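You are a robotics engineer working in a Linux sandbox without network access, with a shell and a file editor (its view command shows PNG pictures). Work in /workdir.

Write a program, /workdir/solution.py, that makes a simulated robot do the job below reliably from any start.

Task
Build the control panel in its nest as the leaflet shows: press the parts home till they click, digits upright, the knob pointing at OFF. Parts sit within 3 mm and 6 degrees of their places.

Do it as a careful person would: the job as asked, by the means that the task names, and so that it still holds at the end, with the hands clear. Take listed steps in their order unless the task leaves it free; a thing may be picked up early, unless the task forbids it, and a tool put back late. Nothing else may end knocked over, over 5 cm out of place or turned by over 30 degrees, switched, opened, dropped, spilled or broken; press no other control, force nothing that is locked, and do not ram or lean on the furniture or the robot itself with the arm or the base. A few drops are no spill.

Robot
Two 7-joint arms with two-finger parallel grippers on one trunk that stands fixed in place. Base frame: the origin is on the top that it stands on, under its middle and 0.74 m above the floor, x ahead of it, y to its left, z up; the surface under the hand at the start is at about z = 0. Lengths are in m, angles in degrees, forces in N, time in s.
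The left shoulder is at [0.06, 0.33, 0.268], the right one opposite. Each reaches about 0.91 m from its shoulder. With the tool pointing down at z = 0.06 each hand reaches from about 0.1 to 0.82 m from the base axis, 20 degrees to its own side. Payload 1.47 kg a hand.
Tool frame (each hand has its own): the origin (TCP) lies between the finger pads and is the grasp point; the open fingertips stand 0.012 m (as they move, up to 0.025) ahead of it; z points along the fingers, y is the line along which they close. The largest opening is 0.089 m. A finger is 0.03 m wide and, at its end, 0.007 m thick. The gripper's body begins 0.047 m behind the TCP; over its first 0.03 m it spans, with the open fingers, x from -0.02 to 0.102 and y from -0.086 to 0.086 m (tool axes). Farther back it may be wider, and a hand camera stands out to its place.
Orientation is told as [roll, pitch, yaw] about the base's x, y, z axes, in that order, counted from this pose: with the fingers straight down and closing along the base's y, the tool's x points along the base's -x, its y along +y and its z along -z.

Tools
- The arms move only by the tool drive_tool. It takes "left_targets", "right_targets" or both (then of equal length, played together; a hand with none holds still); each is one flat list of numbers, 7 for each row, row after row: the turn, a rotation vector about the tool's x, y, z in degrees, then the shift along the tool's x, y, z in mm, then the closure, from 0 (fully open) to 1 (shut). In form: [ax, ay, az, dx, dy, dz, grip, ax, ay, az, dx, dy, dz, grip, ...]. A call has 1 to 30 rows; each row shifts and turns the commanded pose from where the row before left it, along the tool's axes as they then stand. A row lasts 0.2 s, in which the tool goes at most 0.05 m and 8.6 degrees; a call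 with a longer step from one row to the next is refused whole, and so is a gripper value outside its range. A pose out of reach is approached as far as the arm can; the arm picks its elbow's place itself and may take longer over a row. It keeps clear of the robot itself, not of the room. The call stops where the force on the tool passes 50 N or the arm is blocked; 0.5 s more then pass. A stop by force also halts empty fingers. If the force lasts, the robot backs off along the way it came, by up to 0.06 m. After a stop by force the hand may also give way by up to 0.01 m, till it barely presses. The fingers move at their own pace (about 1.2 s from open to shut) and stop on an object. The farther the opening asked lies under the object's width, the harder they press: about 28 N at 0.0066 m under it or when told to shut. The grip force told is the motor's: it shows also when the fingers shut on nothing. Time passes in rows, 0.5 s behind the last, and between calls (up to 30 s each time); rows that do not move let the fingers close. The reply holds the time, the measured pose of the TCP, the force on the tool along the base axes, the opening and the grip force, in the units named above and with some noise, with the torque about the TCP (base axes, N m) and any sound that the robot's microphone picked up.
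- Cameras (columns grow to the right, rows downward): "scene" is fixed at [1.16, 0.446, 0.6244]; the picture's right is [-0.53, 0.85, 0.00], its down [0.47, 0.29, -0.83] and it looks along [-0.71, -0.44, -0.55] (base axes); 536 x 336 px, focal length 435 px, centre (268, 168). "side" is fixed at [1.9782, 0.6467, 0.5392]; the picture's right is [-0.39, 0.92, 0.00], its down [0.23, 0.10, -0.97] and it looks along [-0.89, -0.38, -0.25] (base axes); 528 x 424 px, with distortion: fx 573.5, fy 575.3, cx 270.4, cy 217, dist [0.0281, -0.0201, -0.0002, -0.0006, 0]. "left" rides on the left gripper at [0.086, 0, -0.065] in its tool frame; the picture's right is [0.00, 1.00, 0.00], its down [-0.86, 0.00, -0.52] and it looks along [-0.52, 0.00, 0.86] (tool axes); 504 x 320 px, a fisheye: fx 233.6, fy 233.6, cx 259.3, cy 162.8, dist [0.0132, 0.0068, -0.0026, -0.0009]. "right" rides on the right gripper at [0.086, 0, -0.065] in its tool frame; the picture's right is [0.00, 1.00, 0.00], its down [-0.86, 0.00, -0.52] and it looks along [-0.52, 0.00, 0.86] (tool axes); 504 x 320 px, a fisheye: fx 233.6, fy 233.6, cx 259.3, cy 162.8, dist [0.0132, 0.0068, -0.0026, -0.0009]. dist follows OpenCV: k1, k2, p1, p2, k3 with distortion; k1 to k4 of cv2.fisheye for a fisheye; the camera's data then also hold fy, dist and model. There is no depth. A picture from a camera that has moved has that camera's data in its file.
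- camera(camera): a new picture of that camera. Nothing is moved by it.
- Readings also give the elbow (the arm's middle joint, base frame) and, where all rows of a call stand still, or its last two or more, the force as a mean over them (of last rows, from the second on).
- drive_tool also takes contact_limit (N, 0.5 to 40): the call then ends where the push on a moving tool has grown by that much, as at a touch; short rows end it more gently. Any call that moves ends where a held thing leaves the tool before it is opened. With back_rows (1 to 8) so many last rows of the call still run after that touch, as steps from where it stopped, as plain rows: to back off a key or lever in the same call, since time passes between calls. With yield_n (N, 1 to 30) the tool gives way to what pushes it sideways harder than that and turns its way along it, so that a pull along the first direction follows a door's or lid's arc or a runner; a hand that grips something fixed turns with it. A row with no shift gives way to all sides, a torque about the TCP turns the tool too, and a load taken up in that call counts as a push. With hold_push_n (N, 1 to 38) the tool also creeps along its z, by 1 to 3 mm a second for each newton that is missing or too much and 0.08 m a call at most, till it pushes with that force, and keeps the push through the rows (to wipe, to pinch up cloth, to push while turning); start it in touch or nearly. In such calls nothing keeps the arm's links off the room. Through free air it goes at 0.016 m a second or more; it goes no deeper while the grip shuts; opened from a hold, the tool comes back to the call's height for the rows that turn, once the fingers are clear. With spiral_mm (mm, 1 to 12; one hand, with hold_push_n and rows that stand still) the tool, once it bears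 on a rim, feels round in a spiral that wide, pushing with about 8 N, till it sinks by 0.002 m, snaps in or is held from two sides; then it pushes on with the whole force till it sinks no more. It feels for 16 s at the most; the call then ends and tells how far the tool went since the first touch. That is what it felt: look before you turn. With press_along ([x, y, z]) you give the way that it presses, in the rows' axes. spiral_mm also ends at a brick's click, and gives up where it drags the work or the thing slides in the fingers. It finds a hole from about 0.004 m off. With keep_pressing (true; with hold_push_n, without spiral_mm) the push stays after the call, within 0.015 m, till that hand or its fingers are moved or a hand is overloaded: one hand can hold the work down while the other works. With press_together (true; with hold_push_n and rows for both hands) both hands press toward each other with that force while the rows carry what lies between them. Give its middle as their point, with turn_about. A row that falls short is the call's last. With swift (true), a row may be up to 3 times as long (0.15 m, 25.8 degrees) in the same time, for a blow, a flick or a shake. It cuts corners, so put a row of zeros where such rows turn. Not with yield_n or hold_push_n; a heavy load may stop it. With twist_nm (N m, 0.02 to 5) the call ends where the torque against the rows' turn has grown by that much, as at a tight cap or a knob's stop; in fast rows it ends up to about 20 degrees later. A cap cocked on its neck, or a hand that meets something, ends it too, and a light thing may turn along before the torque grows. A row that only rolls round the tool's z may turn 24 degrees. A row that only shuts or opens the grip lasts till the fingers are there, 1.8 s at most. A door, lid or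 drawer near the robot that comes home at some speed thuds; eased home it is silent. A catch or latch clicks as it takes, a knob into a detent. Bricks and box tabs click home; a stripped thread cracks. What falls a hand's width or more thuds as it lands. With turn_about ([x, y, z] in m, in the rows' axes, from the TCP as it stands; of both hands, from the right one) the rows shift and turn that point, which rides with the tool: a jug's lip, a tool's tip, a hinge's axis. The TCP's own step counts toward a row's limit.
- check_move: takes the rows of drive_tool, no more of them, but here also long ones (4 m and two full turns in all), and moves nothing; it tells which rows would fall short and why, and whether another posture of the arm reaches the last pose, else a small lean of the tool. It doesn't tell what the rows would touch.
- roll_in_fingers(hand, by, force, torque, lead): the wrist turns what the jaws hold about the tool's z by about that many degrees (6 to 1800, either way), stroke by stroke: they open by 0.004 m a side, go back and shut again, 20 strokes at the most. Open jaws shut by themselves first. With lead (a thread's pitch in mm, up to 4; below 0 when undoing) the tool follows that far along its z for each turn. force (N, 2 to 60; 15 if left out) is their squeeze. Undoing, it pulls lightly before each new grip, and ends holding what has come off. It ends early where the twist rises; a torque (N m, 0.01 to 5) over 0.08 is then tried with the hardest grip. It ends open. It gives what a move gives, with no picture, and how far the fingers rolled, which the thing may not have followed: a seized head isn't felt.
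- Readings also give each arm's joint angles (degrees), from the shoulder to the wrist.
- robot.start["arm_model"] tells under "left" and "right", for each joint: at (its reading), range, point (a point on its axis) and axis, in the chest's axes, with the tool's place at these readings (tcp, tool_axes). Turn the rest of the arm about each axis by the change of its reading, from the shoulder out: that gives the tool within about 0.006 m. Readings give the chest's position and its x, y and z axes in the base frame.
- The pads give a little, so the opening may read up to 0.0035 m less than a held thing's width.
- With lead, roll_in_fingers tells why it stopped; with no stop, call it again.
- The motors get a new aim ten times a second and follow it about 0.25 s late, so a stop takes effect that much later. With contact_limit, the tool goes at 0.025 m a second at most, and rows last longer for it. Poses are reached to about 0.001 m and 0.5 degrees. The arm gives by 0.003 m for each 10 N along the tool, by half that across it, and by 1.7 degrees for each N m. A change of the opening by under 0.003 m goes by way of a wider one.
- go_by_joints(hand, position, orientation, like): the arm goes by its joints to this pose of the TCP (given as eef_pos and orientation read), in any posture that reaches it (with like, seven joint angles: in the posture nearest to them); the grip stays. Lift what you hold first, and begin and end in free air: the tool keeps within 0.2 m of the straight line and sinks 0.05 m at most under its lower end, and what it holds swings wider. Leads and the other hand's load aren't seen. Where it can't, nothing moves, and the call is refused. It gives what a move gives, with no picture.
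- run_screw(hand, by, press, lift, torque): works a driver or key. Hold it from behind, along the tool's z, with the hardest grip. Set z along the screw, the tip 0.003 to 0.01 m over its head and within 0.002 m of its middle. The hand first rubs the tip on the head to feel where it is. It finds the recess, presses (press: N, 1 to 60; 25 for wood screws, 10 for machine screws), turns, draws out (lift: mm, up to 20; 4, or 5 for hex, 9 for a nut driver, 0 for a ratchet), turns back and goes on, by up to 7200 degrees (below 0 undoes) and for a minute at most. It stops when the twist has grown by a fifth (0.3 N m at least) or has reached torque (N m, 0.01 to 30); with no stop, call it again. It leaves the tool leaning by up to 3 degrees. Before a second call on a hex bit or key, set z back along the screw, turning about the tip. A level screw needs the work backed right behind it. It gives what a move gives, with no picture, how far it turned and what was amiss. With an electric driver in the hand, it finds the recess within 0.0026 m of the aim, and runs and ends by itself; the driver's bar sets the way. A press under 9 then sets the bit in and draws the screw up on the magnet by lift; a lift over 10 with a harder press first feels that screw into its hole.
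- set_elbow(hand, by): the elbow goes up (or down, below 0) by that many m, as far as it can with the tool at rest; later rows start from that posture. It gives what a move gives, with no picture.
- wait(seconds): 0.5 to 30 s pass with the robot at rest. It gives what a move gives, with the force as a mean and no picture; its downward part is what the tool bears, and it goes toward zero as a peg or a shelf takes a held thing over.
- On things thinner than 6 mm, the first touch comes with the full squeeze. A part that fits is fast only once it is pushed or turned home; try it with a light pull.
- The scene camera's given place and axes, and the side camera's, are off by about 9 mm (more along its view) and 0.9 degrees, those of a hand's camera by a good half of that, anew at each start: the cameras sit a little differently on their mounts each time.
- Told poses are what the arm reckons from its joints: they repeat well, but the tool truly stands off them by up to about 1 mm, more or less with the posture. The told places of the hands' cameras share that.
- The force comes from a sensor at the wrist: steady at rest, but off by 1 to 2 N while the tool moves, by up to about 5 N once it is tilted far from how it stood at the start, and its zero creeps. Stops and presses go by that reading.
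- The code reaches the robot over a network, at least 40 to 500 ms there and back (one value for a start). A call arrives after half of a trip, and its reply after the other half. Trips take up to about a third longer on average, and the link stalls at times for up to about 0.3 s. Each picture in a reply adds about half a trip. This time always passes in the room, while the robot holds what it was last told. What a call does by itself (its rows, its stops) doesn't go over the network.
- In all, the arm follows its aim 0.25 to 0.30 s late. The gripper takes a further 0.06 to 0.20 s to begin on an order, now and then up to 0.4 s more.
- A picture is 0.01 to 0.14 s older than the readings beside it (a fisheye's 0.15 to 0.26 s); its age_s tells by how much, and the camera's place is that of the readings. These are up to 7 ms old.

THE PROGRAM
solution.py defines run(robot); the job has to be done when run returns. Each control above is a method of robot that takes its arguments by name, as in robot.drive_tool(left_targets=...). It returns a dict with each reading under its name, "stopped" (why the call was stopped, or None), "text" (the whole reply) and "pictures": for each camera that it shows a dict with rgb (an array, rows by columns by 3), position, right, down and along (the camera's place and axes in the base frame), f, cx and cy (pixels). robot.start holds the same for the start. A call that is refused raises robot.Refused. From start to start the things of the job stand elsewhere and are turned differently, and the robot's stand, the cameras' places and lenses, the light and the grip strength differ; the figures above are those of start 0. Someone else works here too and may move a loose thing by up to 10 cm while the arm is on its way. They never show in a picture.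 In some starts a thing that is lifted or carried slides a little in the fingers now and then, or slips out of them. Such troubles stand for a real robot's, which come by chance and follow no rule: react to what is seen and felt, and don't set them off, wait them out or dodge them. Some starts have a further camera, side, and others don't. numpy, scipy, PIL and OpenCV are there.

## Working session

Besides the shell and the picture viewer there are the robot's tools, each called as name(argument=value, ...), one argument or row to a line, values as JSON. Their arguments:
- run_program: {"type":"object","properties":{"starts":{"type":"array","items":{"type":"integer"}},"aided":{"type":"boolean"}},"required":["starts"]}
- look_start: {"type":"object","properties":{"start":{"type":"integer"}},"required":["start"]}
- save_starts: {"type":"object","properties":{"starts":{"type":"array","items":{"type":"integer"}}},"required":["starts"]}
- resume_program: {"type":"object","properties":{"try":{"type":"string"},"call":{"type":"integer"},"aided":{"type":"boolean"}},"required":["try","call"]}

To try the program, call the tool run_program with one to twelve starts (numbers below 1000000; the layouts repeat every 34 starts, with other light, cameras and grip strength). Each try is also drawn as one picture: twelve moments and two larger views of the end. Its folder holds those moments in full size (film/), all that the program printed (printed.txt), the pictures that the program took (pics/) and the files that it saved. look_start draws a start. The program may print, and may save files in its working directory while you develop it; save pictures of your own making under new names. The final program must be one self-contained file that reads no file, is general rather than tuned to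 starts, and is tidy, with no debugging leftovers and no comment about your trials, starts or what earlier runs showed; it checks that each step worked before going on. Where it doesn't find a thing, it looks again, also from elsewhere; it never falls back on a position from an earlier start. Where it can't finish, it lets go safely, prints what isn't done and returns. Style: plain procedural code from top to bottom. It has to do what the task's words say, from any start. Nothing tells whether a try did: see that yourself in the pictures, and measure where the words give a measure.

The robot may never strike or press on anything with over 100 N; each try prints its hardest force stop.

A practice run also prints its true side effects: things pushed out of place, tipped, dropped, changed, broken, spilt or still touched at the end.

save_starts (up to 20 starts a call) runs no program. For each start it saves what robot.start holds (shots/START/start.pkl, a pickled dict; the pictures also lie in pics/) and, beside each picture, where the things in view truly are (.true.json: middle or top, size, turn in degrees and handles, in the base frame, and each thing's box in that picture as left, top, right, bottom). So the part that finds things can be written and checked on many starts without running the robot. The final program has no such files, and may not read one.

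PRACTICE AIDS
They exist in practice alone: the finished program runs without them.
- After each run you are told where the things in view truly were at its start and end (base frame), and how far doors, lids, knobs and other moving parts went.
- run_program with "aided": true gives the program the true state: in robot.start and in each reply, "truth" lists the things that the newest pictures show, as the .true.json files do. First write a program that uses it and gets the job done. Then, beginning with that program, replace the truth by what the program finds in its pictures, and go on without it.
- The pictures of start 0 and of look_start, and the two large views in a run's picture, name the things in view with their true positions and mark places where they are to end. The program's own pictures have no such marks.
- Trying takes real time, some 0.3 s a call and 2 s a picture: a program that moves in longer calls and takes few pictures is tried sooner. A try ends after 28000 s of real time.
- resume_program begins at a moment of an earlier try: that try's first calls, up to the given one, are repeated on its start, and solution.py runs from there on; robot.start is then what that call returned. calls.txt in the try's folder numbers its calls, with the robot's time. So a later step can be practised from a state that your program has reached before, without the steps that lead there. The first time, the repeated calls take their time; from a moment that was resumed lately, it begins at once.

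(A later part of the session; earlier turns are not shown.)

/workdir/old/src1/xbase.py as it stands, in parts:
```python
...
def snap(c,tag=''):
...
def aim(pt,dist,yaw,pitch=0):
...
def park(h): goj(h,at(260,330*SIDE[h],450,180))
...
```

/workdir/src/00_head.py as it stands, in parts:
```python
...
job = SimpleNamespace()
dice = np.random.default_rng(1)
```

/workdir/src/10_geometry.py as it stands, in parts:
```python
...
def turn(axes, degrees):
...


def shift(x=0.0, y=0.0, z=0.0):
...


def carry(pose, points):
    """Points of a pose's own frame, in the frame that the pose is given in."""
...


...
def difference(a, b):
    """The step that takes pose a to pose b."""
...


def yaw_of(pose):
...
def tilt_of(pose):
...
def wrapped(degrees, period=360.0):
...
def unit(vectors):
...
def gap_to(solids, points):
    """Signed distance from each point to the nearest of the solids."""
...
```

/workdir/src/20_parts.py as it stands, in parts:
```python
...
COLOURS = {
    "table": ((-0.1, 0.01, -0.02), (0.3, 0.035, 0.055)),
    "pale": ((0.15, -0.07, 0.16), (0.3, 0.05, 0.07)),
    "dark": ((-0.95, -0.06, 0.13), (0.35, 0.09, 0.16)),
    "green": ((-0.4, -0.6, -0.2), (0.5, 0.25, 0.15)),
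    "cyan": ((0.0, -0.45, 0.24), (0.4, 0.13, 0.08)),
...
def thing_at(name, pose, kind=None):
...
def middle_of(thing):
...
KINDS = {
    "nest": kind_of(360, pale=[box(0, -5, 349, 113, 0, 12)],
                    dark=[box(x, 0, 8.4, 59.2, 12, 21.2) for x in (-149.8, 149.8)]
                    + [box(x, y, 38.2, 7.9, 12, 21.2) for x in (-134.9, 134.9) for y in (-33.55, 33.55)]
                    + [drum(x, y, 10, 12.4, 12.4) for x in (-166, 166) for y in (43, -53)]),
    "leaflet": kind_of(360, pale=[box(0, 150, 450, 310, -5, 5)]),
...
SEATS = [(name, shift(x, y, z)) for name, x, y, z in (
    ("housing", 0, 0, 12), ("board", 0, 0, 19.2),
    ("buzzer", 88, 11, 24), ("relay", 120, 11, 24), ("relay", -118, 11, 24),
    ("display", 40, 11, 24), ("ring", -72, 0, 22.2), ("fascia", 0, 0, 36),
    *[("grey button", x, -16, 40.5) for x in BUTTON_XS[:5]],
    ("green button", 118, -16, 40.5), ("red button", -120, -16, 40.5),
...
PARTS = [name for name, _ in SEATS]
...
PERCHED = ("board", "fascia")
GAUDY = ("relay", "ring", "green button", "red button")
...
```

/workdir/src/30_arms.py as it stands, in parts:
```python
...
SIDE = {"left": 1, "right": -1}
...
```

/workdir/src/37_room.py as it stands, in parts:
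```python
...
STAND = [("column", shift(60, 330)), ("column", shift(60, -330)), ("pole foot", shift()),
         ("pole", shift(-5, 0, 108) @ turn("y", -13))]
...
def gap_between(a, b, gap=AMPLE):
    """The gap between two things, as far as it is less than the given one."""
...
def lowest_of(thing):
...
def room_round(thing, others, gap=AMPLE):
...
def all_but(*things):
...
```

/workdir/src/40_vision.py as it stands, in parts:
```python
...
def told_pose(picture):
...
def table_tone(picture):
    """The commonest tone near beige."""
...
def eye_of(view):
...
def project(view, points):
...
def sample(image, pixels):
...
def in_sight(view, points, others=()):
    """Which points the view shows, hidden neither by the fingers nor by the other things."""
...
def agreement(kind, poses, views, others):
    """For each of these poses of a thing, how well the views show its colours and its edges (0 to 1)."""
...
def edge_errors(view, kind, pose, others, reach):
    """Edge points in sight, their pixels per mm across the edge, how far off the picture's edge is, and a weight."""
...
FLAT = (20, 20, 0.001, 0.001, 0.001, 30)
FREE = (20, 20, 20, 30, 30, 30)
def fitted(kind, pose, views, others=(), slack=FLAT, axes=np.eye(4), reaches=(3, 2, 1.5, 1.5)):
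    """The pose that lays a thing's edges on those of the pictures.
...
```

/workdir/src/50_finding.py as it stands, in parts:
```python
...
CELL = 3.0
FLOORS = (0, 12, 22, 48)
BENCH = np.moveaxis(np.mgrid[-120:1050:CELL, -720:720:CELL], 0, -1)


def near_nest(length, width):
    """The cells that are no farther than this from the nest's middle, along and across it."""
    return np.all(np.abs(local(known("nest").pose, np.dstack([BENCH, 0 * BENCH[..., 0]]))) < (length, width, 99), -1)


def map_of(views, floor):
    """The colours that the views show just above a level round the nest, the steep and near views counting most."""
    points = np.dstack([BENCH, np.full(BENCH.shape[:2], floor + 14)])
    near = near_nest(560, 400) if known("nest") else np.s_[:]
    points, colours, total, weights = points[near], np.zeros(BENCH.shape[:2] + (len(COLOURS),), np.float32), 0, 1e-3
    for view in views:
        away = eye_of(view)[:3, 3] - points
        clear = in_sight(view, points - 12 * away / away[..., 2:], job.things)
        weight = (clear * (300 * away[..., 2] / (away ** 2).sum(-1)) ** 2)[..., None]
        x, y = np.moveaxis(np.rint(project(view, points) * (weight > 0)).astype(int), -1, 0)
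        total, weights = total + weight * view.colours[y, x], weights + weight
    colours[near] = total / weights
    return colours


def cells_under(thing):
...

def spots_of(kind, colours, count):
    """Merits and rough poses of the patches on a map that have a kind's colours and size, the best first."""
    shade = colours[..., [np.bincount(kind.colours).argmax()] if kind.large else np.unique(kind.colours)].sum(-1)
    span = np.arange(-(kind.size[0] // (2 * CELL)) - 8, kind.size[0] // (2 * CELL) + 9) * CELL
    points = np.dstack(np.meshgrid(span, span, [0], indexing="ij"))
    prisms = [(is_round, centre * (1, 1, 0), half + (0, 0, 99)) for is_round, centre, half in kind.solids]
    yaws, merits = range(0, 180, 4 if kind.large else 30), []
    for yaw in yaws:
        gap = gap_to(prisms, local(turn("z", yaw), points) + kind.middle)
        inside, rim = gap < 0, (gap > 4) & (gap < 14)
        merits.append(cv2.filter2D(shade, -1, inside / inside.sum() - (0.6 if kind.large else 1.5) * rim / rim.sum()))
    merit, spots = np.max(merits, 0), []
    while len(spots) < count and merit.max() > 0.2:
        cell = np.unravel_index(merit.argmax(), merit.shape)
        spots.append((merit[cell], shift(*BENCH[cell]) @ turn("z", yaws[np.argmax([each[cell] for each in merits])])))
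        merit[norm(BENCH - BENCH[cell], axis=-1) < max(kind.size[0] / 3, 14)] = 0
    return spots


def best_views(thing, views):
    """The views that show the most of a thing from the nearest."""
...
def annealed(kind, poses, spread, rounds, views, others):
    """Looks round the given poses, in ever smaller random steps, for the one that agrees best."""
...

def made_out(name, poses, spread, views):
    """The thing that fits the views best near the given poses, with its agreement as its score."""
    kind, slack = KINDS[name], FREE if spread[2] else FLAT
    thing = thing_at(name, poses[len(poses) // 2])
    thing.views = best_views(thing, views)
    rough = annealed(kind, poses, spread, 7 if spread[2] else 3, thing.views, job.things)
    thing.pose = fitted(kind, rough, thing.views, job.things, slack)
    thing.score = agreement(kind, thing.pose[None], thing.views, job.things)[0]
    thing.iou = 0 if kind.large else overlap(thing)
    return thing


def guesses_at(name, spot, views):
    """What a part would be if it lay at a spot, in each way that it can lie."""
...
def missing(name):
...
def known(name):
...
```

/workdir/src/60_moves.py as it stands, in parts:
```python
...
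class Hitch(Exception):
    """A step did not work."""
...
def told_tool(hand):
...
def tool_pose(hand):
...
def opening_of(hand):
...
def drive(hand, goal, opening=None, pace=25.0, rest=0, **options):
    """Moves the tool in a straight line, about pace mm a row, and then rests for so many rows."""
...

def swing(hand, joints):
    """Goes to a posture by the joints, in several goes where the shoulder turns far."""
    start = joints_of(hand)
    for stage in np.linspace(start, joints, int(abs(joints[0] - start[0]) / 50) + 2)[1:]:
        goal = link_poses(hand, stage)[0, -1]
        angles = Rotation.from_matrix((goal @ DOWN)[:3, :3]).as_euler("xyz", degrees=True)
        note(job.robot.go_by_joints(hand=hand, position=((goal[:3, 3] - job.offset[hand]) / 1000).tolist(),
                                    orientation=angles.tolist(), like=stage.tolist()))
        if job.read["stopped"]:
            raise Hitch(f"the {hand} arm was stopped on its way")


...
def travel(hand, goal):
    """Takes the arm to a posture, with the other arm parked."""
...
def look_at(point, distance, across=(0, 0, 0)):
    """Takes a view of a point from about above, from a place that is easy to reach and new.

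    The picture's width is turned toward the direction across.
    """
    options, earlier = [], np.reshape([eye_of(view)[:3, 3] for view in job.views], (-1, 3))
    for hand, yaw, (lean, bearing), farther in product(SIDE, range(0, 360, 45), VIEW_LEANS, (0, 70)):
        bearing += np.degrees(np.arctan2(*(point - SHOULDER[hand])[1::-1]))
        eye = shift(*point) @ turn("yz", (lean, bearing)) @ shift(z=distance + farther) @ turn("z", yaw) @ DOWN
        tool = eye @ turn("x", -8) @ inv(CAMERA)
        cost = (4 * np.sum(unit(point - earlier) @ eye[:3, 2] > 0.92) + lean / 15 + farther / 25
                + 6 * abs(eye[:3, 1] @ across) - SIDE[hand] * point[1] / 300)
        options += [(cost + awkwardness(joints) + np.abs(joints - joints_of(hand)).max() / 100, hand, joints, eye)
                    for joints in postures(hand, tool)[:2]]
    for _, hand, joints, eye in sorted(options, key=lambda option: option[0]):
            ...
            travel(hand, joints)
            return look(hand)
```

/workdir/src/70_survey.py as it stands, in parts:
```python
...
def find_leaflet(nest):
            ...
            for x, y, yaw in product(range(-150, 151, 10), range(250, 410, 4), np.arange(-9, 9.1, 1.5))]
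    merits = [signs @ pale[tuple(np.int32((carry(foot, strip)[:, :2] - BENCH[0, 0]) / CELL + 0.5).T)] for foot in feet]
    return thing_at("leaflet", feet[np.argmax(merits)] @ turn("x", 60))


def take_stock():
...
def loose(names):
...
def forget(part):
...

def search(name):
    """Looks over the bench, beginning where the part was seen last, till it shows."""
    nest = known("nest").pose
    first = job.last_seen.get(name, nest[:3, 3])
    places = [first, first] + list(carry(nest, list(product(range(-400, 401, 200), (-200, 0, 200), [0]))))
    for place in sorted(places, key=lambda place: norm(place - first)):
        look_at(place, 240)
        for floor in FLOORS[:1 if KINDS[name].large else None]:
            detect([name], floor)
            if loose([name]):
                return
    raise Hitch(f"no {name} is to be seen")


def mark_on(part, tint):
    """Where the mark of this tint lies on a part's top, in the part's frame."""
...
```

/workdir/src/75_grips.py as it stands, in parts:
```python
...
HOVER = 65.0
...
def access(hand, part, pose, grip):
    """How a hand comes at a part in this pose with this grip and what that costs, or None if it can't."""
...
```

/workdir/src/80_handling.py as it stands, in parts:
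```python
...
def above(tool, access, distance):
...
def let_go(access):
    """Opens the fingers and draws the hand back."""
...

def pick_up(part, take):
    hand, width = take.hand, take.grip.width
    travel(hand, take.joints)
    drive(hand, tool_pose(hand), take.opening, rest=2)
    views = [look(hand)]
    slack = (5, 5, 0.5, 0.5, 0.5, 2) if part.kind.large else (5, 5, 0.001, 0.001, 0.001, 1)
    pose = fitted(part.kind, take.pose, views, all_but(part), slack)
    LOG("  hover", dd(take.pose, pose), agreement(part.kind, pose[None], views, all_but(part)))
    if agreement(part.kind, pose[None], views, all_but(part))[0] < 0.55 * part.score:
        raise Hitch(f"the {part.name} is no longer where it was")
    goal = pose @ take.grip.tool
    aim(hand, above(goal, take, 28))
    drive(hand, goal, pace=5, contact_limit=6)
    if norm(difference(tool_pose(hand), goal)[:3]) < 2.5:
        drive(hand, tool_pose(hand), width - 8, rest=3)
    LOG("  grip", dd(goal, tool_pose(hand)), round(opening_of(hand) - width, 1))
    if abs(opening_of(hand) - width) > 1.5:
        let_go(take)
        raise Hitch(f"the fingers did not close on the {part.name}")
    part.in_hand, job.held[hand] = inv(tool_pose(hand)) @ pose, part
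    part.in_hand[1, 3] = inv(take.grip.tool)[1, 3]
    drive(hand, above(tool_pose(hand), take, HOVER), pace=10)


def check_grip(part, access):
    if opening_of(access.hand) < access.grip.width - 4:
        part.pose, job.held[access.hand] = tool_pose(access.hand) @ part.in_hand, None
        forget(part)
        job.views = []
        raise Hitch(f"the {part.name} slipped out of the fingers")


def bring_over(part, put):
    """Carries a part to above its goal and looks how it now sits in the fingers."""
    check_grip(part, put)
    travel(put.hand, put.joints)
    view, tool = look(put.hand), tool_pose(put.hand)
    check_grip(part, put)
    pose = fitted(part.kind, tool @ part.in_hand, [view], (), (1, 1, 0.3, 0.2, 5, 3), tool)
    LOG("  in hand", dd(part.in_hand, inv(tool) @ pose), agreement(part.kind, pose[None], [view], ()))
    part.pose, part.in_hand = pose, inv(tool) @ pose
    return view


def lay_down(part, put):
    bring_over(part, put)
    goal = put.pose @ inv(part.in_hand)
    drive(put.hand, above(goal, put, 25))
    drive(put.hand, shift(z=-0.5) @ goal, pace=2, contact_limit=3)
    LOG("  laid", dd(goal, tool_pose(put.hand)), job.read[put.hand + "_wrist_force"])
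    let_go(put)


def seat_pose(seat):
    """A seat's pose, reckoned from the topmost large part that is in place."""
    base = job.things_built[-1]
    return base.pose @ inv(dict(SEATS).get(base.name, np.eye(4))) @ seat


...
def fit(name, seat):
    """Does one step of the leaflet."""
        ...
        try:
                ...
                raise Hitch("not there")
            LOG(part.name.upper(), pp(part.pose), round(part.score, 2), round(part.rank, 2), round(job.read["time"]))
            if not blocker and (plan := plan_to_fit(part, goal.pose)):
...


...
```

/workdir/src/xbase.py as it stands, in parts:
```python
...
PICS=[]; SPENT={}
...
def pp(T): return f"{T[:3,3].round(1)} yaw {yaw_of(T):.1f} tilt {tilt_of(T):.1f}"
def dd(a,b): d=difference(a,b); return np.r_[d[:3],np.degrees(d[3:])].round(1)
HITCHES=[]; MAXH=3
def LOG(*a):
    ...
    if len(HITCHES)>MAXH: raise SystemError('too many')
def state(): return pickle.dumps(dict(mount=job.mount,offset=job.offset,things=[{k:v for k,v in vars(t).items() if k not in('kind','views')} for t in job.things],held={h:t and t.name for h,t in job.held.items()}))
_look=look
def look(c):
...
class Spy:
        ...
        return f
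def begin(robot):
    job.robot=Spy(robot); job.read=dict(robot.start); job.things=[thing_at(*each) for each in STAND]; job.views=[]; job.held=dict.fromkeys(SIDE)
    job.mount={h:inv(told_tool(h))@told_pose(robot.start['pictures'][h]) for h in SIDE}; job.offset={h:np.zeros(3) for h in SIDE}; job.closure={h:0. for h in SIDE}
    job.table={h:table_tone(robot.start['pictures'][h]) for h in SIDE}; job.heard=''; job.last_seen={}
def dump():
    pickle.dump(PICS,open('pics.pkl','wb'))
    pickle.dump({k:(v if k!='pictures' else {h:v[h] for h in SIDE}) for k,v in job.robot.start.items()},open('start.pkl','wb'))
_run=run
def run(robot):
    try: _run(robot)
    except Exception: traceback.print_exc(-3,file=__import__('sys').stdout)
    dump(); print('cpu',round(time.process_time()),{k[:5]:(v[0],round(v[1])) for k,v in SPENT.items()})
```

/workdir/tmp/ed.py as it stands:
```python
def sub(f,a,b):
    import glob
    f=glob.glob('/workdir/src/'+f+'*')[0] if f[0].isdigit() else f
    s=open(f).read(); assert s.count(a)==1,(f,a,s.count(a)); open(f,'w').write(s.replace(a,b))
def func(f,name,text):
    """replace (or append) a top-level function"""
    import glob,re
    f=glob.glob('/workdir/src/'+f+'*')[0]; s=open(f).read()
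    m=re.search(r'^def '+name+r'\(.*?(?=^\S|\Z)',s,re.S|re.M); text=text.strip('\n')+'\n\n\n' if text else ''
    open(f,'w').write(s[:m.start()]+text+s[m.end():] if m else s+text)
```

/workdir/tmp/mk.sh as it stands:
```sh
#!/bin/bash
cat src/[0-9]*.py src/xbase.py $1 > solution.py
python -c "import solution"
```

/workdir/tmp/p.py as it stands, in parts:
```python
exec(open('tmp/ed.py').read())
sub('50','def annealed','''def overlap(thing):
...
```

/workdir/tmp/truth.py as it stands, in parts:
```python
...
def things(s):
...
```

View /workdir/tmp/a.jpg

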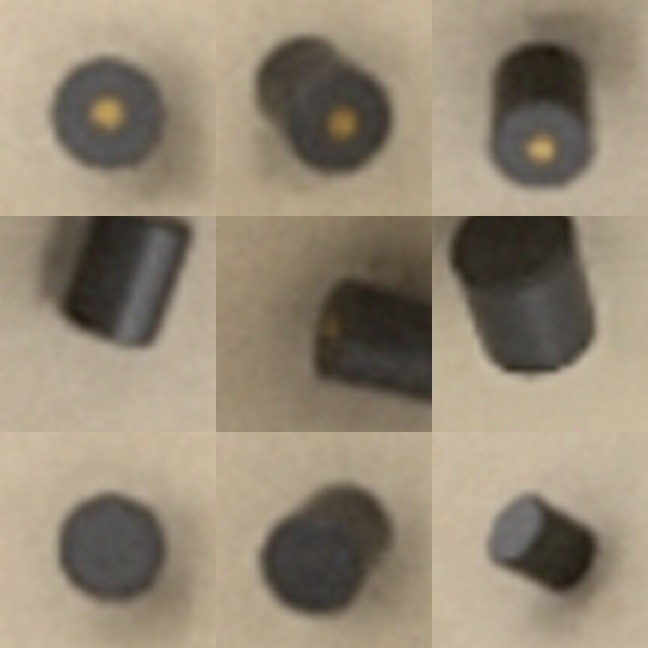

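```bash
cd /workdir; cat > tmp/e1.py <<'E'
exec(open('tmp/ed.py').read())
sub('50','FLOORS = (0, 12, 22, 48)\n','DECKS = {"nest": 12, "tray": 12.5, "housing": 3, "board": 3, "fascia": 12}\n')
func('50','map_of','''
def map_of(views, floor):
    """The colours that the views show just above a floor round the nest, the steep and near views counting most."""
    points = np.dstack([BENCH, np.full(BENCH.shape[:2], floor + 14)])
    near = near_nest(560, 400) if known("nest") else np.s_[:]
    points, colours, total, weights = points[near], np.zeros(BENCH.shape[:2] + (len(COLOURS),), np.float32), 0, 1e-3
    for view in views:
        away = eye_of(view)[:3, 3] - points
        clear = in_sight(view, points - 12 * away / away[..., 2:], job.things)
        weight = (clear * (300 * away[..., 2] / (away ** 2).sum(-1)) ** 2)[..., None]
        x, y = np.moveaxis(np.rint(project(view, points) * (weight > 0)).astype(int), -1, 0)
        total, weights = total + weight * view.colours[y, x], weights + weight
    colours[near] = total / weights
    return colours
''')
sub('50','def spots_of(','''def deck_heights():
    """For each cell the height at which a fallen part would come to lie."""
    return np.max([cells_under(thing) * (thing.pose[2, 3] + DECKS[thing.name]) for thing in job.things if thing.name in DECKS], 0)


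def spots_of(''')
func('50','overlap','')
func('50','made_out','''
def made_out(name, poses, spread, views):
    """The thing that fits the views best near the given poses, with its agreement and how crisply its edges show."""
    kind, slack = KINDS[name], FREE if spread[2] else FLAT
    thing = thing_at(name, poses[len(poses) // 2])
    thing.views = best_views(thing, views)
    rough = annealed(kind, poses, spread, 7 if spread[2] else 3, thing.views, job.things)
    thing.pose = fitted(kind, rough, thing.views, job.things, slack)
    thing.score = agreement(kind, thing.pose[None], thing.views, job.things)[0]
    thing.crispness = np.hstack([0] + [edge_errors(view, kind, thing.pose, job.things, 2)[3] for view in thing.views]).mean()
    return thing
''')
func('50','detect','''
def detect(names, on_decks=False):
    """Adds those of the named things that are missing and that the views show on the table, or on the large things."""
    names = [name for name in names if missing(name)]
    if not names:
        return
    floor = deck_heights() if on_decks else np.zeros(BENCH.shape[:2])
    large, colours, guesses = KINDS[names[0]].large, map_of(job.views, floor), []
    for thing in job.things:
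        if not (on_decks and thing.name in DECKS):
            colours[cells_under(thing)] = 0.5 * (large and (thing.name in PERCHED or names[0] in PERCHED))
    for name in names:
        for merit, spot in spots_of(KINDS[name], colours, missing(name) + 3):
            for guess in guesses_at(name, shift(z=floor[cell_at(spot[:3, 3])] + 10 * (name in PERCHED)) @ spot, job.views):
                guess.merit = guess.score + (0.6 if large else merit + guess.crispness + 0.05 * (tilt_of(guess.pose) < 1))
                guesses.append(guess)
    for guess in sorted(guesses, key=lambda guess: -guess.merit - (guess.name in GAUDY)):
        others = [thing for thing in job.things if not large or guess.name == "rack" and thing.name not in PERCHED]
        if guess.merit > 1.05 and missing(guess.name) and room_round(guess, others) > -2.5:
            job.things.append(guess)
''')
sub('50','def near_nest(','''def cell_at(points):
    return tuple(np.clip(np.int32((points[..., :2] - BENCH[0, 0]) / CELL + 0.5), 0, np.array(BENCH.shape[:2]) - 1).T)


def near_nest(''')
sub('70','pale[tuple(np.int32((carry(foot, strip)[:, :2] - BENCH[0, 0]) / CELL + 0.5).T)]','pale[cell_at(carry(foot, strip))]')
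func('70','search','''
def search(name):
    """Looks over the bench, beginning where the part was seen last, till it shows."""
    nest = known("nest").pose
    first = job.last_seen.get(name, nest[:3, 3]) * (1, 1, 0)
    places = [first, first] + list(carry(nest, list(product(range(-400, 401, 200), (-200, 0, 200), [0]))))
    for count, place in enumerate(sorted(places, key=lambda place: norm(place - first))):
        look_at(place, 240)
        for on_decks in [False] * (count > 0) + [True] * (count > 2 and not KINDS[name].large):
            detect([name], on_decks)
            if loose([name]):
                LOG("  found", [(pp(t.pose), round(t.merit, 2)) for t in loose([name])], on_decks)
                return
    raise Hitch(f"no {name} is to be seen")
''')
func('70','mark_on','''
def mark_on(part, pose):
    """Where the mark on a part's top lies in the part's frame, were it in this pose, and how plainly it shows."""
    points = part.kind.size * dice.uniform((-0.5, -0.5, 1), (0.5, 0.5, 1), (3000, 3))
    points = points[gap_to(part.kind.solids, points - (0, 0, 5)) < -2.5]
    weights, plainness = np.full(len(points), 1e-9), 0
    for view in part.views:
        facing = max(unit(eye_of(view)[:3, 3] - middle_of(part)) @ pose[:3, 2] - 0.15, 0)
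        seen = in_sight(view, carry(pose, points))
        strength = sample(view.rgb, project(view, carry(pose, points))) @ TINTS[part.name]
        glow = seen * np.maximum(strength - np.median(strength), 0)
        weights += facing * glow ** 2
        plainness += facing * seen.mean() * min(glow.max() / 12 - 1, 1)
    return weights @ points / weights.sum(), plainness
''')
sub('20','GAUDY =','TINTS = {"buzzer": (1, 0, -1), "display": (0, 1, 0), "knob": (1, -1, 0)}\nSILENT = ("housing", "board", "ring")\nGAUDY =')
func('70','examine','''
def read_mark(part):
    """Settles by its mark which way round a part is."""
    if part.name != "display":
        turned = part.pose @ shift(z=part.kind.size[2]) @ turn("x", 180)
        part.pose = max(part.pose, turned, key=lambda pose: mark_on(part, pose)[1])
    x, y, _ = mark_on(part, part.pose)[0]
    part.pose = part.pose @ turn("z", 180 * (x > 0) if part.name == "display" else np.degrees(np.arctan2(-x, y)))


def is_gone(thing):
    """Whether the views show a thing's place well, and it isn't there."""
    views = [view for view in job.views if in_sight(view, carry(thing.pose, thing.kind.skin), all_but(thing)).mean() > 0.7]
    return views and agreement(thing.kind, thing.pose[None], views, all_but(thing))[0] < 0.2


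def examine(part):
    """Takes a close look at a part and its neighbours. Returns the part as it is now seen, or None."""
    name, place, large = part.name, middle_of(part), part.kind.large
    job.views = []
    for _ in range(2):
        look_at(place, 210 if large else 170, part.pose[:3, 0] * large)
    gone = [thing for thing in loose(PARTS) if thing is not part and gap_between(part, thing, 120) < 120 and is_gone(thing)]
    for thing in gone + [part]:
        forget(thing)
    if large:
        part = max(guesses_at(name, part.pose, job.views), key=lambda guess: guess.score)
        job.things += [part] * int(part.score > 0.55)
    detect([name], not large and deck_heights()[cell_at(place)] > 0 and lowest_of(part) > 2)
    for thing in gone:
        detect([thing.name])
        LOG("  gone", thing.name, pp(thing.pose), missing(thing.name))
    part = next((thing for thing in loose([name]) if norm((middle_of(thing) - place)[:2]) < 14), None)
    if part and name in TINTS:
        read_mark(part)
    return part
''')
sub('60','+ 6 * abs(eye[:3, 1] @ across)','+ 6 * np.abs(across @ eye[:3, 1:3]).sum()')
sub('60','def swing(','''def feel_to(hand, goal, pace):
    """Moves the tool gently toward a pose till it is there, bears on something or hears a snap."""
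    for _ in range(4):
        before = tool_pose(hand)
        stopped = drive(hand, goal, pace=pace, contact_limit=5)["stopped"]
        if not stopped or "snap" in job.heard or min(norm(difference(tool_pose(hand), pose)[:3]) for pose in (before, goal)) < 1.5:
            return


def swing(''')
func('80','pick_up','''
def pick_up(part, take):
    hand, width, others = take.hand, take.grip.width, all_but(part)
    travel(hand, take.joints)
    drive(hand, tool_pose(hand), take.opening, rest=2)
    view, pose, slack = look(hand), take.pose, (5, 5, 0.001, 0.001, 0.001, 1)
    if part.kind.large:
        pose, slack = fitted(part.kind, pose, part.views + [view], others, FREE), (5, 5, 0.5, 0.5, 0.5, 2)
    pose = fitted(part.kind, pose, [view], others, slack)
    LOG("  hover", dd(take.pose, pose), agreement(part.kind, pose[None], [view], others), err(part, pose))
    if agreement(part.kind, pose[None], [view], others)[0] < 0.55 * part.score:
        raise Hitch(f"the {part.name} is no longer where it was")
    goal, job.heard = pose @ take.grip.tool, ""
    aim(hand, above(goal, take, 28))
    feel_to(hand, goal, 5)
    if norm(difference(tool_pose(hand), goal)[:3]) < 2.5:
        drive(hand, tool_pose(hand), width - 8, rest=3)
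    LOG("  grip", dd(goal, tool_pose(hand)), round(opening_of(hand) - width, 1))
    if abs(opening_of(hand) - width) > 1.5:
        let_go(take)
        raise Hitch(f"the fingers did not close on the {part.name}")
    part.in_hand, job.held[hand] = inv(tool_pose(hand)) @ pose, part
    part.in_hand[1, 3] = inv(take.grip.tool)[1, 3]
    drive(hand, above(tool_pose(hand), take, HOVER), pace=10)
''')
func('80','check_grip','''
def check_grip(part, access):
    hand = access.hand
    if opening_of(hand) < access.grip.width - 4:
        part.pose, job.held[hand], job.views = tool_pose(hand) @ part.in_hand, None, []
        forget(part)
        drive(hand, shift(z=20) @ tool_pose(hand), rest=8)
        raise Hitch(f"the {part.name} slipped out of the fingers")
''')
func('80','bring_over','''
def bring_over(part, put):
    """Carries a part to above its goal and looks how it now sits in the fingers."""
    check_grip(part, put)
    travel(put.hand, put.joints)
    view, tool = look(put.hand), tool_pose(put.hand)
    check_grip(part, put)
    pose = fitted(part.kind, tool @ part.in_hand, [view], (), (1, 1, 0.3, 0.2, 2, 3), tool)
    LOG("  in hand", dd(part.in_hand, inv(tool) @ pose), agreement(part.kind, pose[None], [view], ()), err(part, pose))
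    part.pose, part.in_hand = pose, inv(tool) @ pose
    return view
''')
func('80','lay_down','''
def lay_down(part, put):
    bring_over(part, put)
    goal, job.heard = put.pose @ inv(part.in_hand), ""
    drive(put.hand, above(goal, put, 25))
    feel_to(put.hand, shift(z=-0.5) @ goal, 2)
    check_grip(part, put)
    LOG("  laid", dd(goal, tool_pose(put.hand)), job.read[put.hand + "_wrist_force"])
    let_go(put)
''')
sub('80','job.things_built[-1]\n    return','job.built[-1]\n    return')
func('80','put_in','''
def press_home(part, put, seat, spiral):
    """Lowers a part into its seat and presses it. Tells whether it clicked or, if it has no catch, went down fully."""
    hand, base = put.hand, job.built[-1]
    view = bring_over(part, put)
    before = base.pose
    base.pose = fitted(base.kind, base.pose, [view], all_but(base), (5, 5, 0.1, 0.05, 0.05, 2))
    goal, job.heard = seat_pose(seat) @ inv(part.in_hand), ""
    aim(hand, shift(z=30) @ goal)
    feel_to(hand, shift(z=-3) @ goal, 3)
    LOG("  base", dd(before, base.pose)[[0, 1, 5]], "touch", dd(goal, tool_pose(hand))[:3], job.read[hand + "_wrist_force"], job.heard)
    for push in (12, 20):
        check_grip(part, put)
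        high = tool_pose(hand)[2, 3] > goal[2, 3] + 1.3
        if "snap" not in job.heard:
            drive(hand, tool_pose(hand), rest=6, hold_push_n=push, **({"spiral_mm": spiral} if high else {}))
            LOG("  press", high, dd(goal, tool_pose(hand))[:3], job.read[hand + "_wrist_force"], job.heard, (job.read["stopped"] or "")[30:70])
        if "snap" in job.heard or part.name in SILENT and tool_pose(hand)[2, 3] < goal[2, 3] + 1.3:
            return True
    return False


def put_in(part, put, seat):
    for spiral in (3, 5):
        if press_home(part, put, seat, spiral):
            break
        drive(put.hand, above(tool_pose(put.hand), put, HOVER), pace=10)
    else:
        raise Hitch(f"the {part.name} won't go home")
    let_go(put)
    view = look(put.hand)
    part.pose = fitted(part.kind, seat_pose(seat), [view], all_but(part))
    LOG("  seated", dd(seat_pose(seat), part.pose)[[0, 1, 5]], agreement(part.kind, part.pose[None], [view], all_but(part)), job.heard, err(part, part.pose))
    part.seated = True
    if part.kind.large:
        job.built.append(part)
''')
sub('80','round(part.score, 2), round(part.rank, 2), round(job.read["time"]))','round(part.score, 2), round(part.crispness, 2), round(getattr(part, "merit", 0), 2), round(job.read["time"]), err(part, part.pose))')
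func('80','run','''
def begin(robot):
    pictures = robot.start["pictures"]
    job.robot, job.read, job.heard = robot, dict(robot.start), ""
    job.things, job.views, job.last_seen = [thing_at(*each) for each in STAND], [], {}
    job.held, job.closure = dict.fromkeys(SIDE), dict.fromkeys(SIDE, 0.0)
    job.offset = {hand: np.zeros(3) for hand in SIDE}
    job.mount = {hand: inv(told_tool(hand)) @ told_pose(pictures[hand]) for hand in SIDE}
    job.table = {hand: table_tone(pictures[hand]) for hand in SIDE}


def run(robot):
    begin(robot)
    take_stock()
    LOG("STOCK", stock())
    job.built = [known("nest")]
    for name, seat in SEATS:
        fit(name, seat)
    for hand in SIDE:
        park(hand)
''')
s=open('src/xbase.py').read()
a=s.index('HITCHES=[]'); b=s.index('def state')
s=s[:a]+'''HITCHES=[]; MAXH=6; LOGF=[]
NAMES={'panel housing':'housing','circuit board':'board','light ring':'ring','relay':'relay','display module':'display','buzzer':'buzzer','fascia':'fascia','red power button':'red button','grey option button':'grey button','green start button':'green button','display window':'window','program knob':'knob'}
def err(part,pose):
    m=carry(pose,part.kind.middle); T=[t for t in job.robot.truth or [] if NAMES.get(t['name'])==part.name]
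    if not T: return ''
    t=min(T,key=lambda t:norm(1000*np.array(t['centre'])-m))
    return f"| true {(1000*np.array(t['centre'])-m).round(1)} tilt {t['tilt']}/{tilt_of(pose):.0f}"+(f" yaw {wrapped(t['yaw']-yaw_of(pose),180):.0f}" if part.kind.period else '')
def stock(): return ' '.join(f"{t.name[:5]}{middle_of(t)[:2].round().astype(int)}{tilt_of(t.pose):.0f}:{getattr(t,'merit',t.score):.2f}" for t in loose(PARTS+['rack','tray']))+' missing '+str([n for n in set(PARTS) if missing(n)])
def LOG(*a):
    if not LOGF: LOGF.append(open('log.txt','w'))
    if a[0]=='HITCH': HITCHES.append(str(a[1]))
    print(f"{job.robot.n}/{len(PICS)}",' '.join(str(x) for x in a).replace('   ',' ').replace('  ',' ').replace('[ ','['),flush=True,file=LOGF[0])
    if len(HITCHES)>MAXH: raise SystemError('too many')
'''+s[b:]
a=s.index('def begin'); b=s.index('def dump')
s=s[:a]+s[b:]
a=s.index('def run(robot)')
s=s[:a]+'''def run(robot):
    try: _run(Spy(robot))
    except Exception as e: traceback.print_exc(file=open('error.txt','w')); print('ERROR',repr(e)[:100])
    dump(); print('seated',sum(t.seated for t in job.things),'hitches',len(HITCHES),'cpu',round(time.process_time()))
'''
open('src/xbase.py','w').write(s)
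E
python tmp/e1.py && tmp/mk.sh && sed -i 's/"rank"/"merit"/; s/'"'rank',9)<1.1/'merit',9)<1.35/; s/'rank'/'merit'/" tmp/ev.py && time python tmp/t2.py
```

```text
8 1 13 rack 0.73 [168. 120.] 180 rack 0.62 [-176.  150.] -158 
    ['+knob 1.76 [ 128. -105.]']
22 1 13 rack 0.78 [162. 120.] 180 
    ['grey button 1.11 e5.2', '+knob 1.82 [269. -86.]']
10 1 13 rack 0.69 [162. 119.] 180 rack 0.65 [-164.  120.] 180 
    ['+knob 1.75 [235. 166.]']
9 1 14 rack 0.77 [162. 120.] 180 rack 0.73 [-163.  120.] 180 
    ['MISS housing [743. 180.]', '+housing 0.00 [753. 174.]', '+knob 1.66 [ 176. -150.]']
21 1 12 rack 0.81 [162. 120.] -180 rack 0.73 [-180.  129.] -173 
    ['+knob 1.51 [ 59. -86.]']
16 1 14 rack 0.69 [-184.  125.] -178 rack 0.62 [168. 120.] 180 
    ['+knob 1.60 [ 553. -232.]']
24 1 12 rack 0.80 [-164.  120.] 180 rack 0.78 [121. 137.] -12 
    ['+knob 1.61 [170. -98.]']
26 1 13 rack 0.71 [168. 120.] 180 rack 0.70 [-192.   95.] -164 
    ['window 1.79 e8.0', '+knob 2.12 [418.  64.]']
28 1 12 rack 0.75 [162. 120.] 180 rack 0.69 [-165.  120.] 180 
    ['+knob 1.75 [ 379. -230.]']
33 1 12 rack 0.79 [162. 120.] 180 
    ['+knob 1.67 [167. -27.]']
real	1m30.625s
user	2m54.619s
sys	0m0.872s
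```

run_program(
  starts=[1,7,13,18,28,33],
  aided=true,
)

```text
start 1: the program ran to its end; ended at 400 s after 218 calls; force stops 0; side effects: none; picture: runs/023_start1/film.png
truly, at the start (base frame, m): panel housing middle [0.472, 0.079, 0.015], turned -1.0 degrees; circuit board middle [0.763, -0.187, 0.031], turned -171.0 degrees; light ring middle [0.668, 0.147, 0.013], turned -90.0 degrees; relay middle [0.689, 0.017, 0.009], turned -111.0 degrees; relay middle [0.794, 0.016, 0.009], turned 50.0 degrees; display module middle [0.726, -0.062, 0.01], turned -147.0 degrees; buzzer middle [0.53, 0.17, 0.009], turned -128.0 degrees; fascia middle [0.375, -0.201, 0.012], turned -27.0 degrees; red power button middle [0.227, 0.177, 0.009], turned 158.0 degrees; grey option button middle [0.281, 0.078, 0.009], turned 170.0 degrees; grey option button middle [0.394, 0.187, 0.009], turned -173.0 degrees; grey option button middle [0.175, -0.11, 0.009], turned -168.0 degrees; grey option button middle [0.457, 0.154, 0.009], turned 7.0 degrees; grey option button middle [0.249, -0.081, 0.009], turned -15.0 degrees; green start button middle [0.138, 0.199, 0.009], turned -36.0 degrees; display window middle [0.208, 0.106, 0.006], turned 17.0 degrees
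truly, at the end (base frame, m): panel housing middle [0.468, -0.051, 0.027], turned -180.0 degrees; circuit board middle [0.755, -0.189, 0.031], turned -167.0 degrees; light ring middle [0.668, 0.147, 0.013], turned -90.0 degrees; relay middle [0.689, 0.017, 0.009], turned -111.0 degrees; relay middle [0.794, 0.016, 0.009], turned 50.0 degrees; display module middle [0.726, -0.062, 0.01], turned -147.0 degrees; buzzer middle [0.53, 0.17, 0.009], turned -128.0 degrees; fascia middle [0.375, -0.201, 0.012], turned -27.0 degrees; red power button middle [0.227, 0.177, 0.009], turned 158.0 degrees; grey option button middle [0.281, 0.078, 0.009], turned 170.0 degrees; grey option button middle [0.394, 0.187, 0.009], turned -173.0 degrees; grey option button middle [0.457, 0.154, 0.009], turned 7.0 degrees; grey option button middle [0.249, -0.081, 0.009], turned -15.0 degrees; green start button middle [0.138, 0.199, 0.009], turned -36.0 degrees; display window middle [0.208, 0.106, 0.006], turned 17.0 degrees; program knob middle [0.086, -0.111, 0.01], turned -138.0 degrees
ERROR SystemError('too many')
seated 1 hitches 7 cpu 82

start 7: the program ran to its end; ended at 1029 s after 598 calls; force stops 0; side effects: none; picture: runs/023_start7/film.png
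truly, at the start (base frame, m): panel housing middle [0.469, 0.077, 0.015], turned 180.0 degrees; circuit board middle [0.64, -0.174, 0.033], turned -168.0 degrees; light ring middle [0.656, 0.189, 0.013], turned -44.0 degrees; relay middle [0.661, -0.092, 0.009], turned -156.0 degrees; relay middle [0.615, 0.024, 0.009], turned -18.0 degrees; display module middle [0.468, 0.168, 0.01], turned -105.0 degrees; buzzer middle [0.685, -0.049, 0.009], turned 38.0 degrees; fascia middle [0.295, -0.183, 0.016], turned 179.0 degrees; red power button middle [0.231, -0.068, 0.009], turned -97.0 degrees; grey option button middle [0.268, 0.178, 0.009], turned 113.0 degrees; grey option button middle [0.293, 0.05, 0.009], turned 56.0 degrees; grey option button middle [0.281, -0.06, 0.009], turned 153.0 degrees; grey option button middle [0.278, -0.1, 0.009], turned 66.0 degrees; grey option button middle [0.288, 0.142, 0.009], turned -69.0 degrees; green start button middle [0.416, 0.147, 0.009], turned -96.0 degrees; display window middle [0.153, -0.098, 0.006], turned 26.0 degrees
truly, at the end (base frame, m): panel housing middle [0.469, -0.05, 0.027], turned 0.0 degrees; circuit board middle [0.47, -0.05, 0.04], turned -180.0 degrees; light ring middle [0.542, -0.05, 0.035], turned -62.0 degrees; relay middle [0.35, -0.062, 0.033], turned 1.0 degrees; relay middle [0.588, -0.061, 0.033], turned 0.0 degrees; display module middle [0.43, -0.062, 0.034], turned 180.0 degrees; buzzer middle [0.382, -0.062, 0.033], turned -123.0 degrees; fascia middle [0.469, -0.05, 0.042], turned -180.0 degrees; red power button middle [0.531, -0.14, 0.007], turned 80.0 degrees; grey option button middle [0.441, -0.034, 0.049], turned -11.0 degrees; grey option button middle [0.493, -0.034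, 0.049], turned -109.0 degrees; grey option button middle [0.389, -0.034, 0.049], turned 150.0 degrees; grey option button middle [0.415, -0.034, 0.049], turned -121.0 degrees; grey option button middle [0.467, -0.034, 0.049], turned -148.0 degrees; green start button middle [0.351, -0.034, 0.049], turned -86.0 degrees; display window middle [0.153, -0.098, 0.006], turned 26.0 degrees
ERROR SystemError('too many')
seated 14 hitches 7 cpu 108

start 13: the program ran to its end; ended at 1286 s after 687 calls; force stops 0; side effects: none; picture: runs/023_start13/film.png
truly, at the start (base frame, m): panel housing middle [0.601, 0.186, 0.015], turned -22.0 degrees; circuit board middle [0.637, -0.218, 0.032], turned 7.0 degrees; light ring middle [0.766, -0.122, 0.013], turned 93.0 degrees; relay middle [0.723, 0.055, 0.009], turned -161.0 degrees; relay middle [0.545, -0.119, 0.009], turned -79.0 degrees; display module middle [0.761, -0.022, 0.01], turned -74.0 degrees; buzzer middle [0.818, -0.018, 0.009], turned -43.0 degrees; fascia middle [0.305, -0.212, 0.015], turned -7.0 degrees; red power button middle [0.433, -0.134, 0.009], turned -109.0 degrees; grey option button middle [0.378, 0.177, 0.009], turned 11.0 degrees; grey option button middle [0.507, 0.061, 0.009], turned 103.0 degrees; grey option button middle [0.274, 0.115, 0.009], turned -105.0 degrees; grey option button middle [0.283, 0.067, 0.009], turned 110.0 degrees; grey option button middle [0.267, 0.217, 0.009], turned 21.0 degrees; green start button middle [0.113, -0.13, 0.009], turned -150.0 degrees; display window middle [0.327, 0.098, 0.006], turned 91.0 degrees
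truly, at the end (base frame, m): panel housing middle [0.47, -0.05, 0.027], turned 0.0 degrees; circuit board middle [0.47, -0.05, 0.04], turned -180.0 degrees; light ring middle [0.542, -0.05, 0.035], turned 62.0 degrees; relay middle [0.35, -0.061, 0.033], turned 180.0 degrees; relay middle [0.588, -0.06, 0.033], turned 180.0 degrees; display module middle [0.43, -0.061, 0.034], turned -180.0 degrees; buzzer middle [0.382, -0.061, 0.033], turned 139.0 degrees; fascia middle [0.47, -0.05, 0.042], turned -180.0 degrees; red power button middle [0.59, -0.033, 0.049], turned -115.0 degrees; grey option button middle [0.39, -0.034, 0.049], turned -87.0 degrees; grey option button middle [0.468, -0.034, 0.049], turned 55.0 degrees; grey option button middle [0.442, -0.034, 0.049], turned 178.0 degrees; grey option button middle [0.416, -0.034, 0.049], turned -55.0 degrees; grey option button middle [0.494, -0.034, 0.049], turned 73.0 degrees; green start button middle [0.352, -0.034, 0.049], turned 36.0 degrees; display window middle [0.43, -0.061, 0.05], turned -180.0 degrees
seated 17 hitches 2 cpu 116

start 18: the program ran to its end; ended at 829 s after 390 calls; force stops 0; side effects: none; picture: runs/023_start18/film.png
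truly, at the start (base frame, m): panel housing middle [0.667, 0.184, 0.015], turned 177.0 degrees; circuit board middle [0.541, -0.24, 0.028], turned -140.0 degrees; light ring middle [0.781, -0.034, 0.013], turned -9.0 degrees; relay middle [0.665, 0.039, 0.009], turned -110.0 degrees; relay middle [0.679, -0.057, 0.009], turned 172.0 degrees; display module middle [0.75, 0.092, 0.01], turned 160.0 degrees; buzzer middle [0.634, 0.086, 0.009], turned -96.0 degrees; fascia middle [0.197, -0.18, 0.006], turned -92.0 degrees; red power button middle [0.368, 0.05, 0.009], turned -179.0 degrees; grey option button middle [0.423, 0.141, 0.009], turned -161.0 degrees; grey option button middle [0.402, 0.221, 0.009], turned 32.0 degrees; grey option button middle [0.136, -0.104, 0.009], turned -118.0 degrees; grey option button middle [0.285, -0.099, 0.009], turned -43.0 degrees; grey option button middle [0.317, 0.075, 0.009], turned -1.0 degrees; green start button middle [0.428, 0.097, 0.009], turned -6.0 degrees; display window middle [0.102, -0.18, 0.006], turned 5.0 degrees
truly, at the end (base frame, m): panel housing middle [0.47, -0.05, 0.027], turned 180.0 degrees; circuit board middle [0.47, -0.05, 0.04], turned 180.0 degrees; light ring middle [0.542, -0.051, 0.035], turned 125.0 degrees; relay middle [0.35, -0.061, 0.033], turned -179.0 degrees; relay middle [0.588, -0.061, 0.033], turned 0.0 degrees; display module middle [0.43, -0.061, 0.034], turned 180.0 degrees; buzzer middle [0.382, -0.061, 0.033], turned 89.0 degrees; fascia middle [0.197, -0.18, 0.006], turned -92.0 degrees; red power button middle [0.368, 0.05, 0.009], turned -179.0 degrees; grey option button middle [0.423, 0.141, 0.009], turned -161.0 degrees; grey option button middle [0.402, 0.221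, 0.009], turned 32.0 degrees; grey option button middle [0.136, -0.104, 0.009], turned -118.0 degrees; grey option button middle [0.285, -0.099, 0.009], turned -43.0 degrees; grey option button middle [0.317, 0.075, 0.009], turned -1.0 degrees; green start button middle [0.428, 0.097, 0.009], turned -6.0 degrees; display window middle [0.102, -0.18, 0.006], turned 5.0 degrees
ERROR SystemError('too many')
seated 7 hitches 7 cpu 102

start 28: the program ran to its end; ended at 1125 s after 663 calls; force stops 0; side effects: none; picture: runs/023_start28/film.png
truly, at the start (base frame, m): panel housing middle [0.509, 0.117, 0.015], turned 178.0 degrees; circuit board middle [0.589, -0.126, 0.033], turned 104.0 degrees; light ring middle [0.766, 0.118, 0.013], turned -2.0 degrees; relay middle [0.728, -0.209, 0.009], turned 9.0 degrees; relay middle [0.755, -0.04, 0.009], turned -83.0 degrees; display module middle [0.84, 0.205, 0.01], turned -2.0 degrees; buzzer middle [0.535, 0.248, 0.009], turned -4.0 degrees; fascia middle [0.251, -0.087, 0.016], turned 168.0 degrees; red power button middle [0.271, 0.131, 0.009], turned -90.0 degrees; grey option button middle [0.444, -0.199, 0.009], turned -154.0 degrees; grey option button middle [0.458, 0.208, 0.009], turned 12.0 degrees; grey option button middle [0.257, 0.172, 0.009], turned -29.0 degrees; grey option button middle [0.32, 0.156, 0.009], turned 89.0 degrees; grey option button middle [0.552, 0.201, 0.009], turned -116.0 degrees; green start button middle [0.194, 0.135, 0.009], turned -24.0 degrees; display window middle [0.172, 0.187, 0.006], turned -155.0 degrees
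truly, at the end (base frame, m): panel housing middle [0.52, 0.0, 0.027], turned 0.0 degrees; circuit board middle [0.52, 0.0, 0.04], turned -180.0 degrees; light ring middle [0.592, 0.0, 0.035], turned -160.0 degrees; relay middle [0.638, -0.011, 0.033], turned 1.0 degrees; relay middle [0.4, -0.011, 0.033], turned 180.0 degrees; display module middle [0.48, -0.011, 0.034], turned -180.0 degrees; buzzer middle [0.432, -0.011, 0.033], turned 18.0 degrees; fascia middle [0.52, 0.0, 0.042], turned -180.0 degrees; red power button middle [0.64, 0.016, 0.049], turned -8.0 degrees; grey option button middle [0.466, 0.016, 0.049], turned -30.0 degrees; grey option button middle [0.544, 0.016, 0.049], turned 169.0 degrees; grey option button middle [0.492, 0.016, 0.049], turned -168.0 degrees; grey option button middle [0.44, 0.016, 0.049], turned 27.0 degrees; grey option button middle [0.518, 0.016, 0.049], turned 47.0 degrees; green start button middle [0.402, 0.016, 0.049], turned -74.0 degrees; display window middle [0.48, -0.011, 0.05], turned 0.0 degrees
seated 17 hitches 0 cpu 110

start 33: the program ran to its end; ended at 509 s after 308 calls; force stops 0; side effects: none; picture: runs/023_start33/film.png
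truly, at the start (base frame, m): panel housing middle [0.419, 0.127, 0.015], turned 180.0 degrees; circuit board middle [0.544, -0.128, 0.033], turned -173.0 degrees; light ring middle [0.838, 0.013, 0.013], turned -147.0 degrees; relay middle [0.655, 0.019, 0.009], turned -92.0 degrees; relay middle [0.63, 0.099, 0.009], turned -133.0 degrees; display module middle [0.532, -0.225, 0.01], turned 52.0 degrees; buzzer middle [0.568, -0.06, 0.009], turned -101.0 degrees; fascia middle [0.209, -0.189, 0.011], turned -14.0 degrees; red power button middle [0.026, 0.123, 0.009], turned -148.0 degrees; grey option button middle [0.229, -0.015, 0.009], turned 29.0 degrees; grey option button middle [0.35, -0.071, 0.007], turned -2.0 degrees; grey option button middle [0.318, 0.072, 0.009], turned -91.0 degrees; grey option button middle [0.239, 0.136, 0.009], turned -19.0 degrees; grey option button middle [0.263, 0.271, 0.009], turned 92.0 degrees; green start button middle [0.161, 0.234, 0.009], turned -159.0 degrees; display window middle [0.351, 0.246, 0.006], turned 33.0 degrees
truly, at the end (base frame, m): panel housing middle [0.419, 0.0, 0.027], turned 0.0 degrees; circuit board middle [0.42, -0.001, 0.04], turned 180.0 degrees; light ring middle [0.838, 0.013, 0.013], turned -147.0 degrees; relay middle [0.655, 0.019, 0.009], turned -92.0 degrees; relay middle [0.63, 0.099, 0.009], turned -133.0 degrees; display module middle [0.532, -0.225, 0.01], turned 52.0 degrees; buzzer middle [0.405, 0.151, 0.007], turned 90.0 degrees; fascia middle [0.209, -0.189, 0.011], turned -14.0 degrees; red power button middle [0.026, 0.123, 0.009], turned -148.0 degrees; grey option button middle [0.229, -0.015, 0.009], turned 29.0 degrees; grey option button middle [0.35, -0.071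, 0.007], turned -2.0 degrees; grey option button middle [0.318, 0.072, 0.009], turned -91.0 degrees; grey option button middle [0.239, 0.136, 0.009], turned -19.0 degrees; grey option button middle [0.263, 0.271, 0.009], turned 92.0 degrees; green start button middle [0.161, 0.234, 0.009], turned -159.0 degrees; display window middle [0.351, 0.246, 0.006], turned 33.0 degrees
ERROR Hitch('the buzzer could not be put in')
seated 2 hitches 5 cpu 98
```

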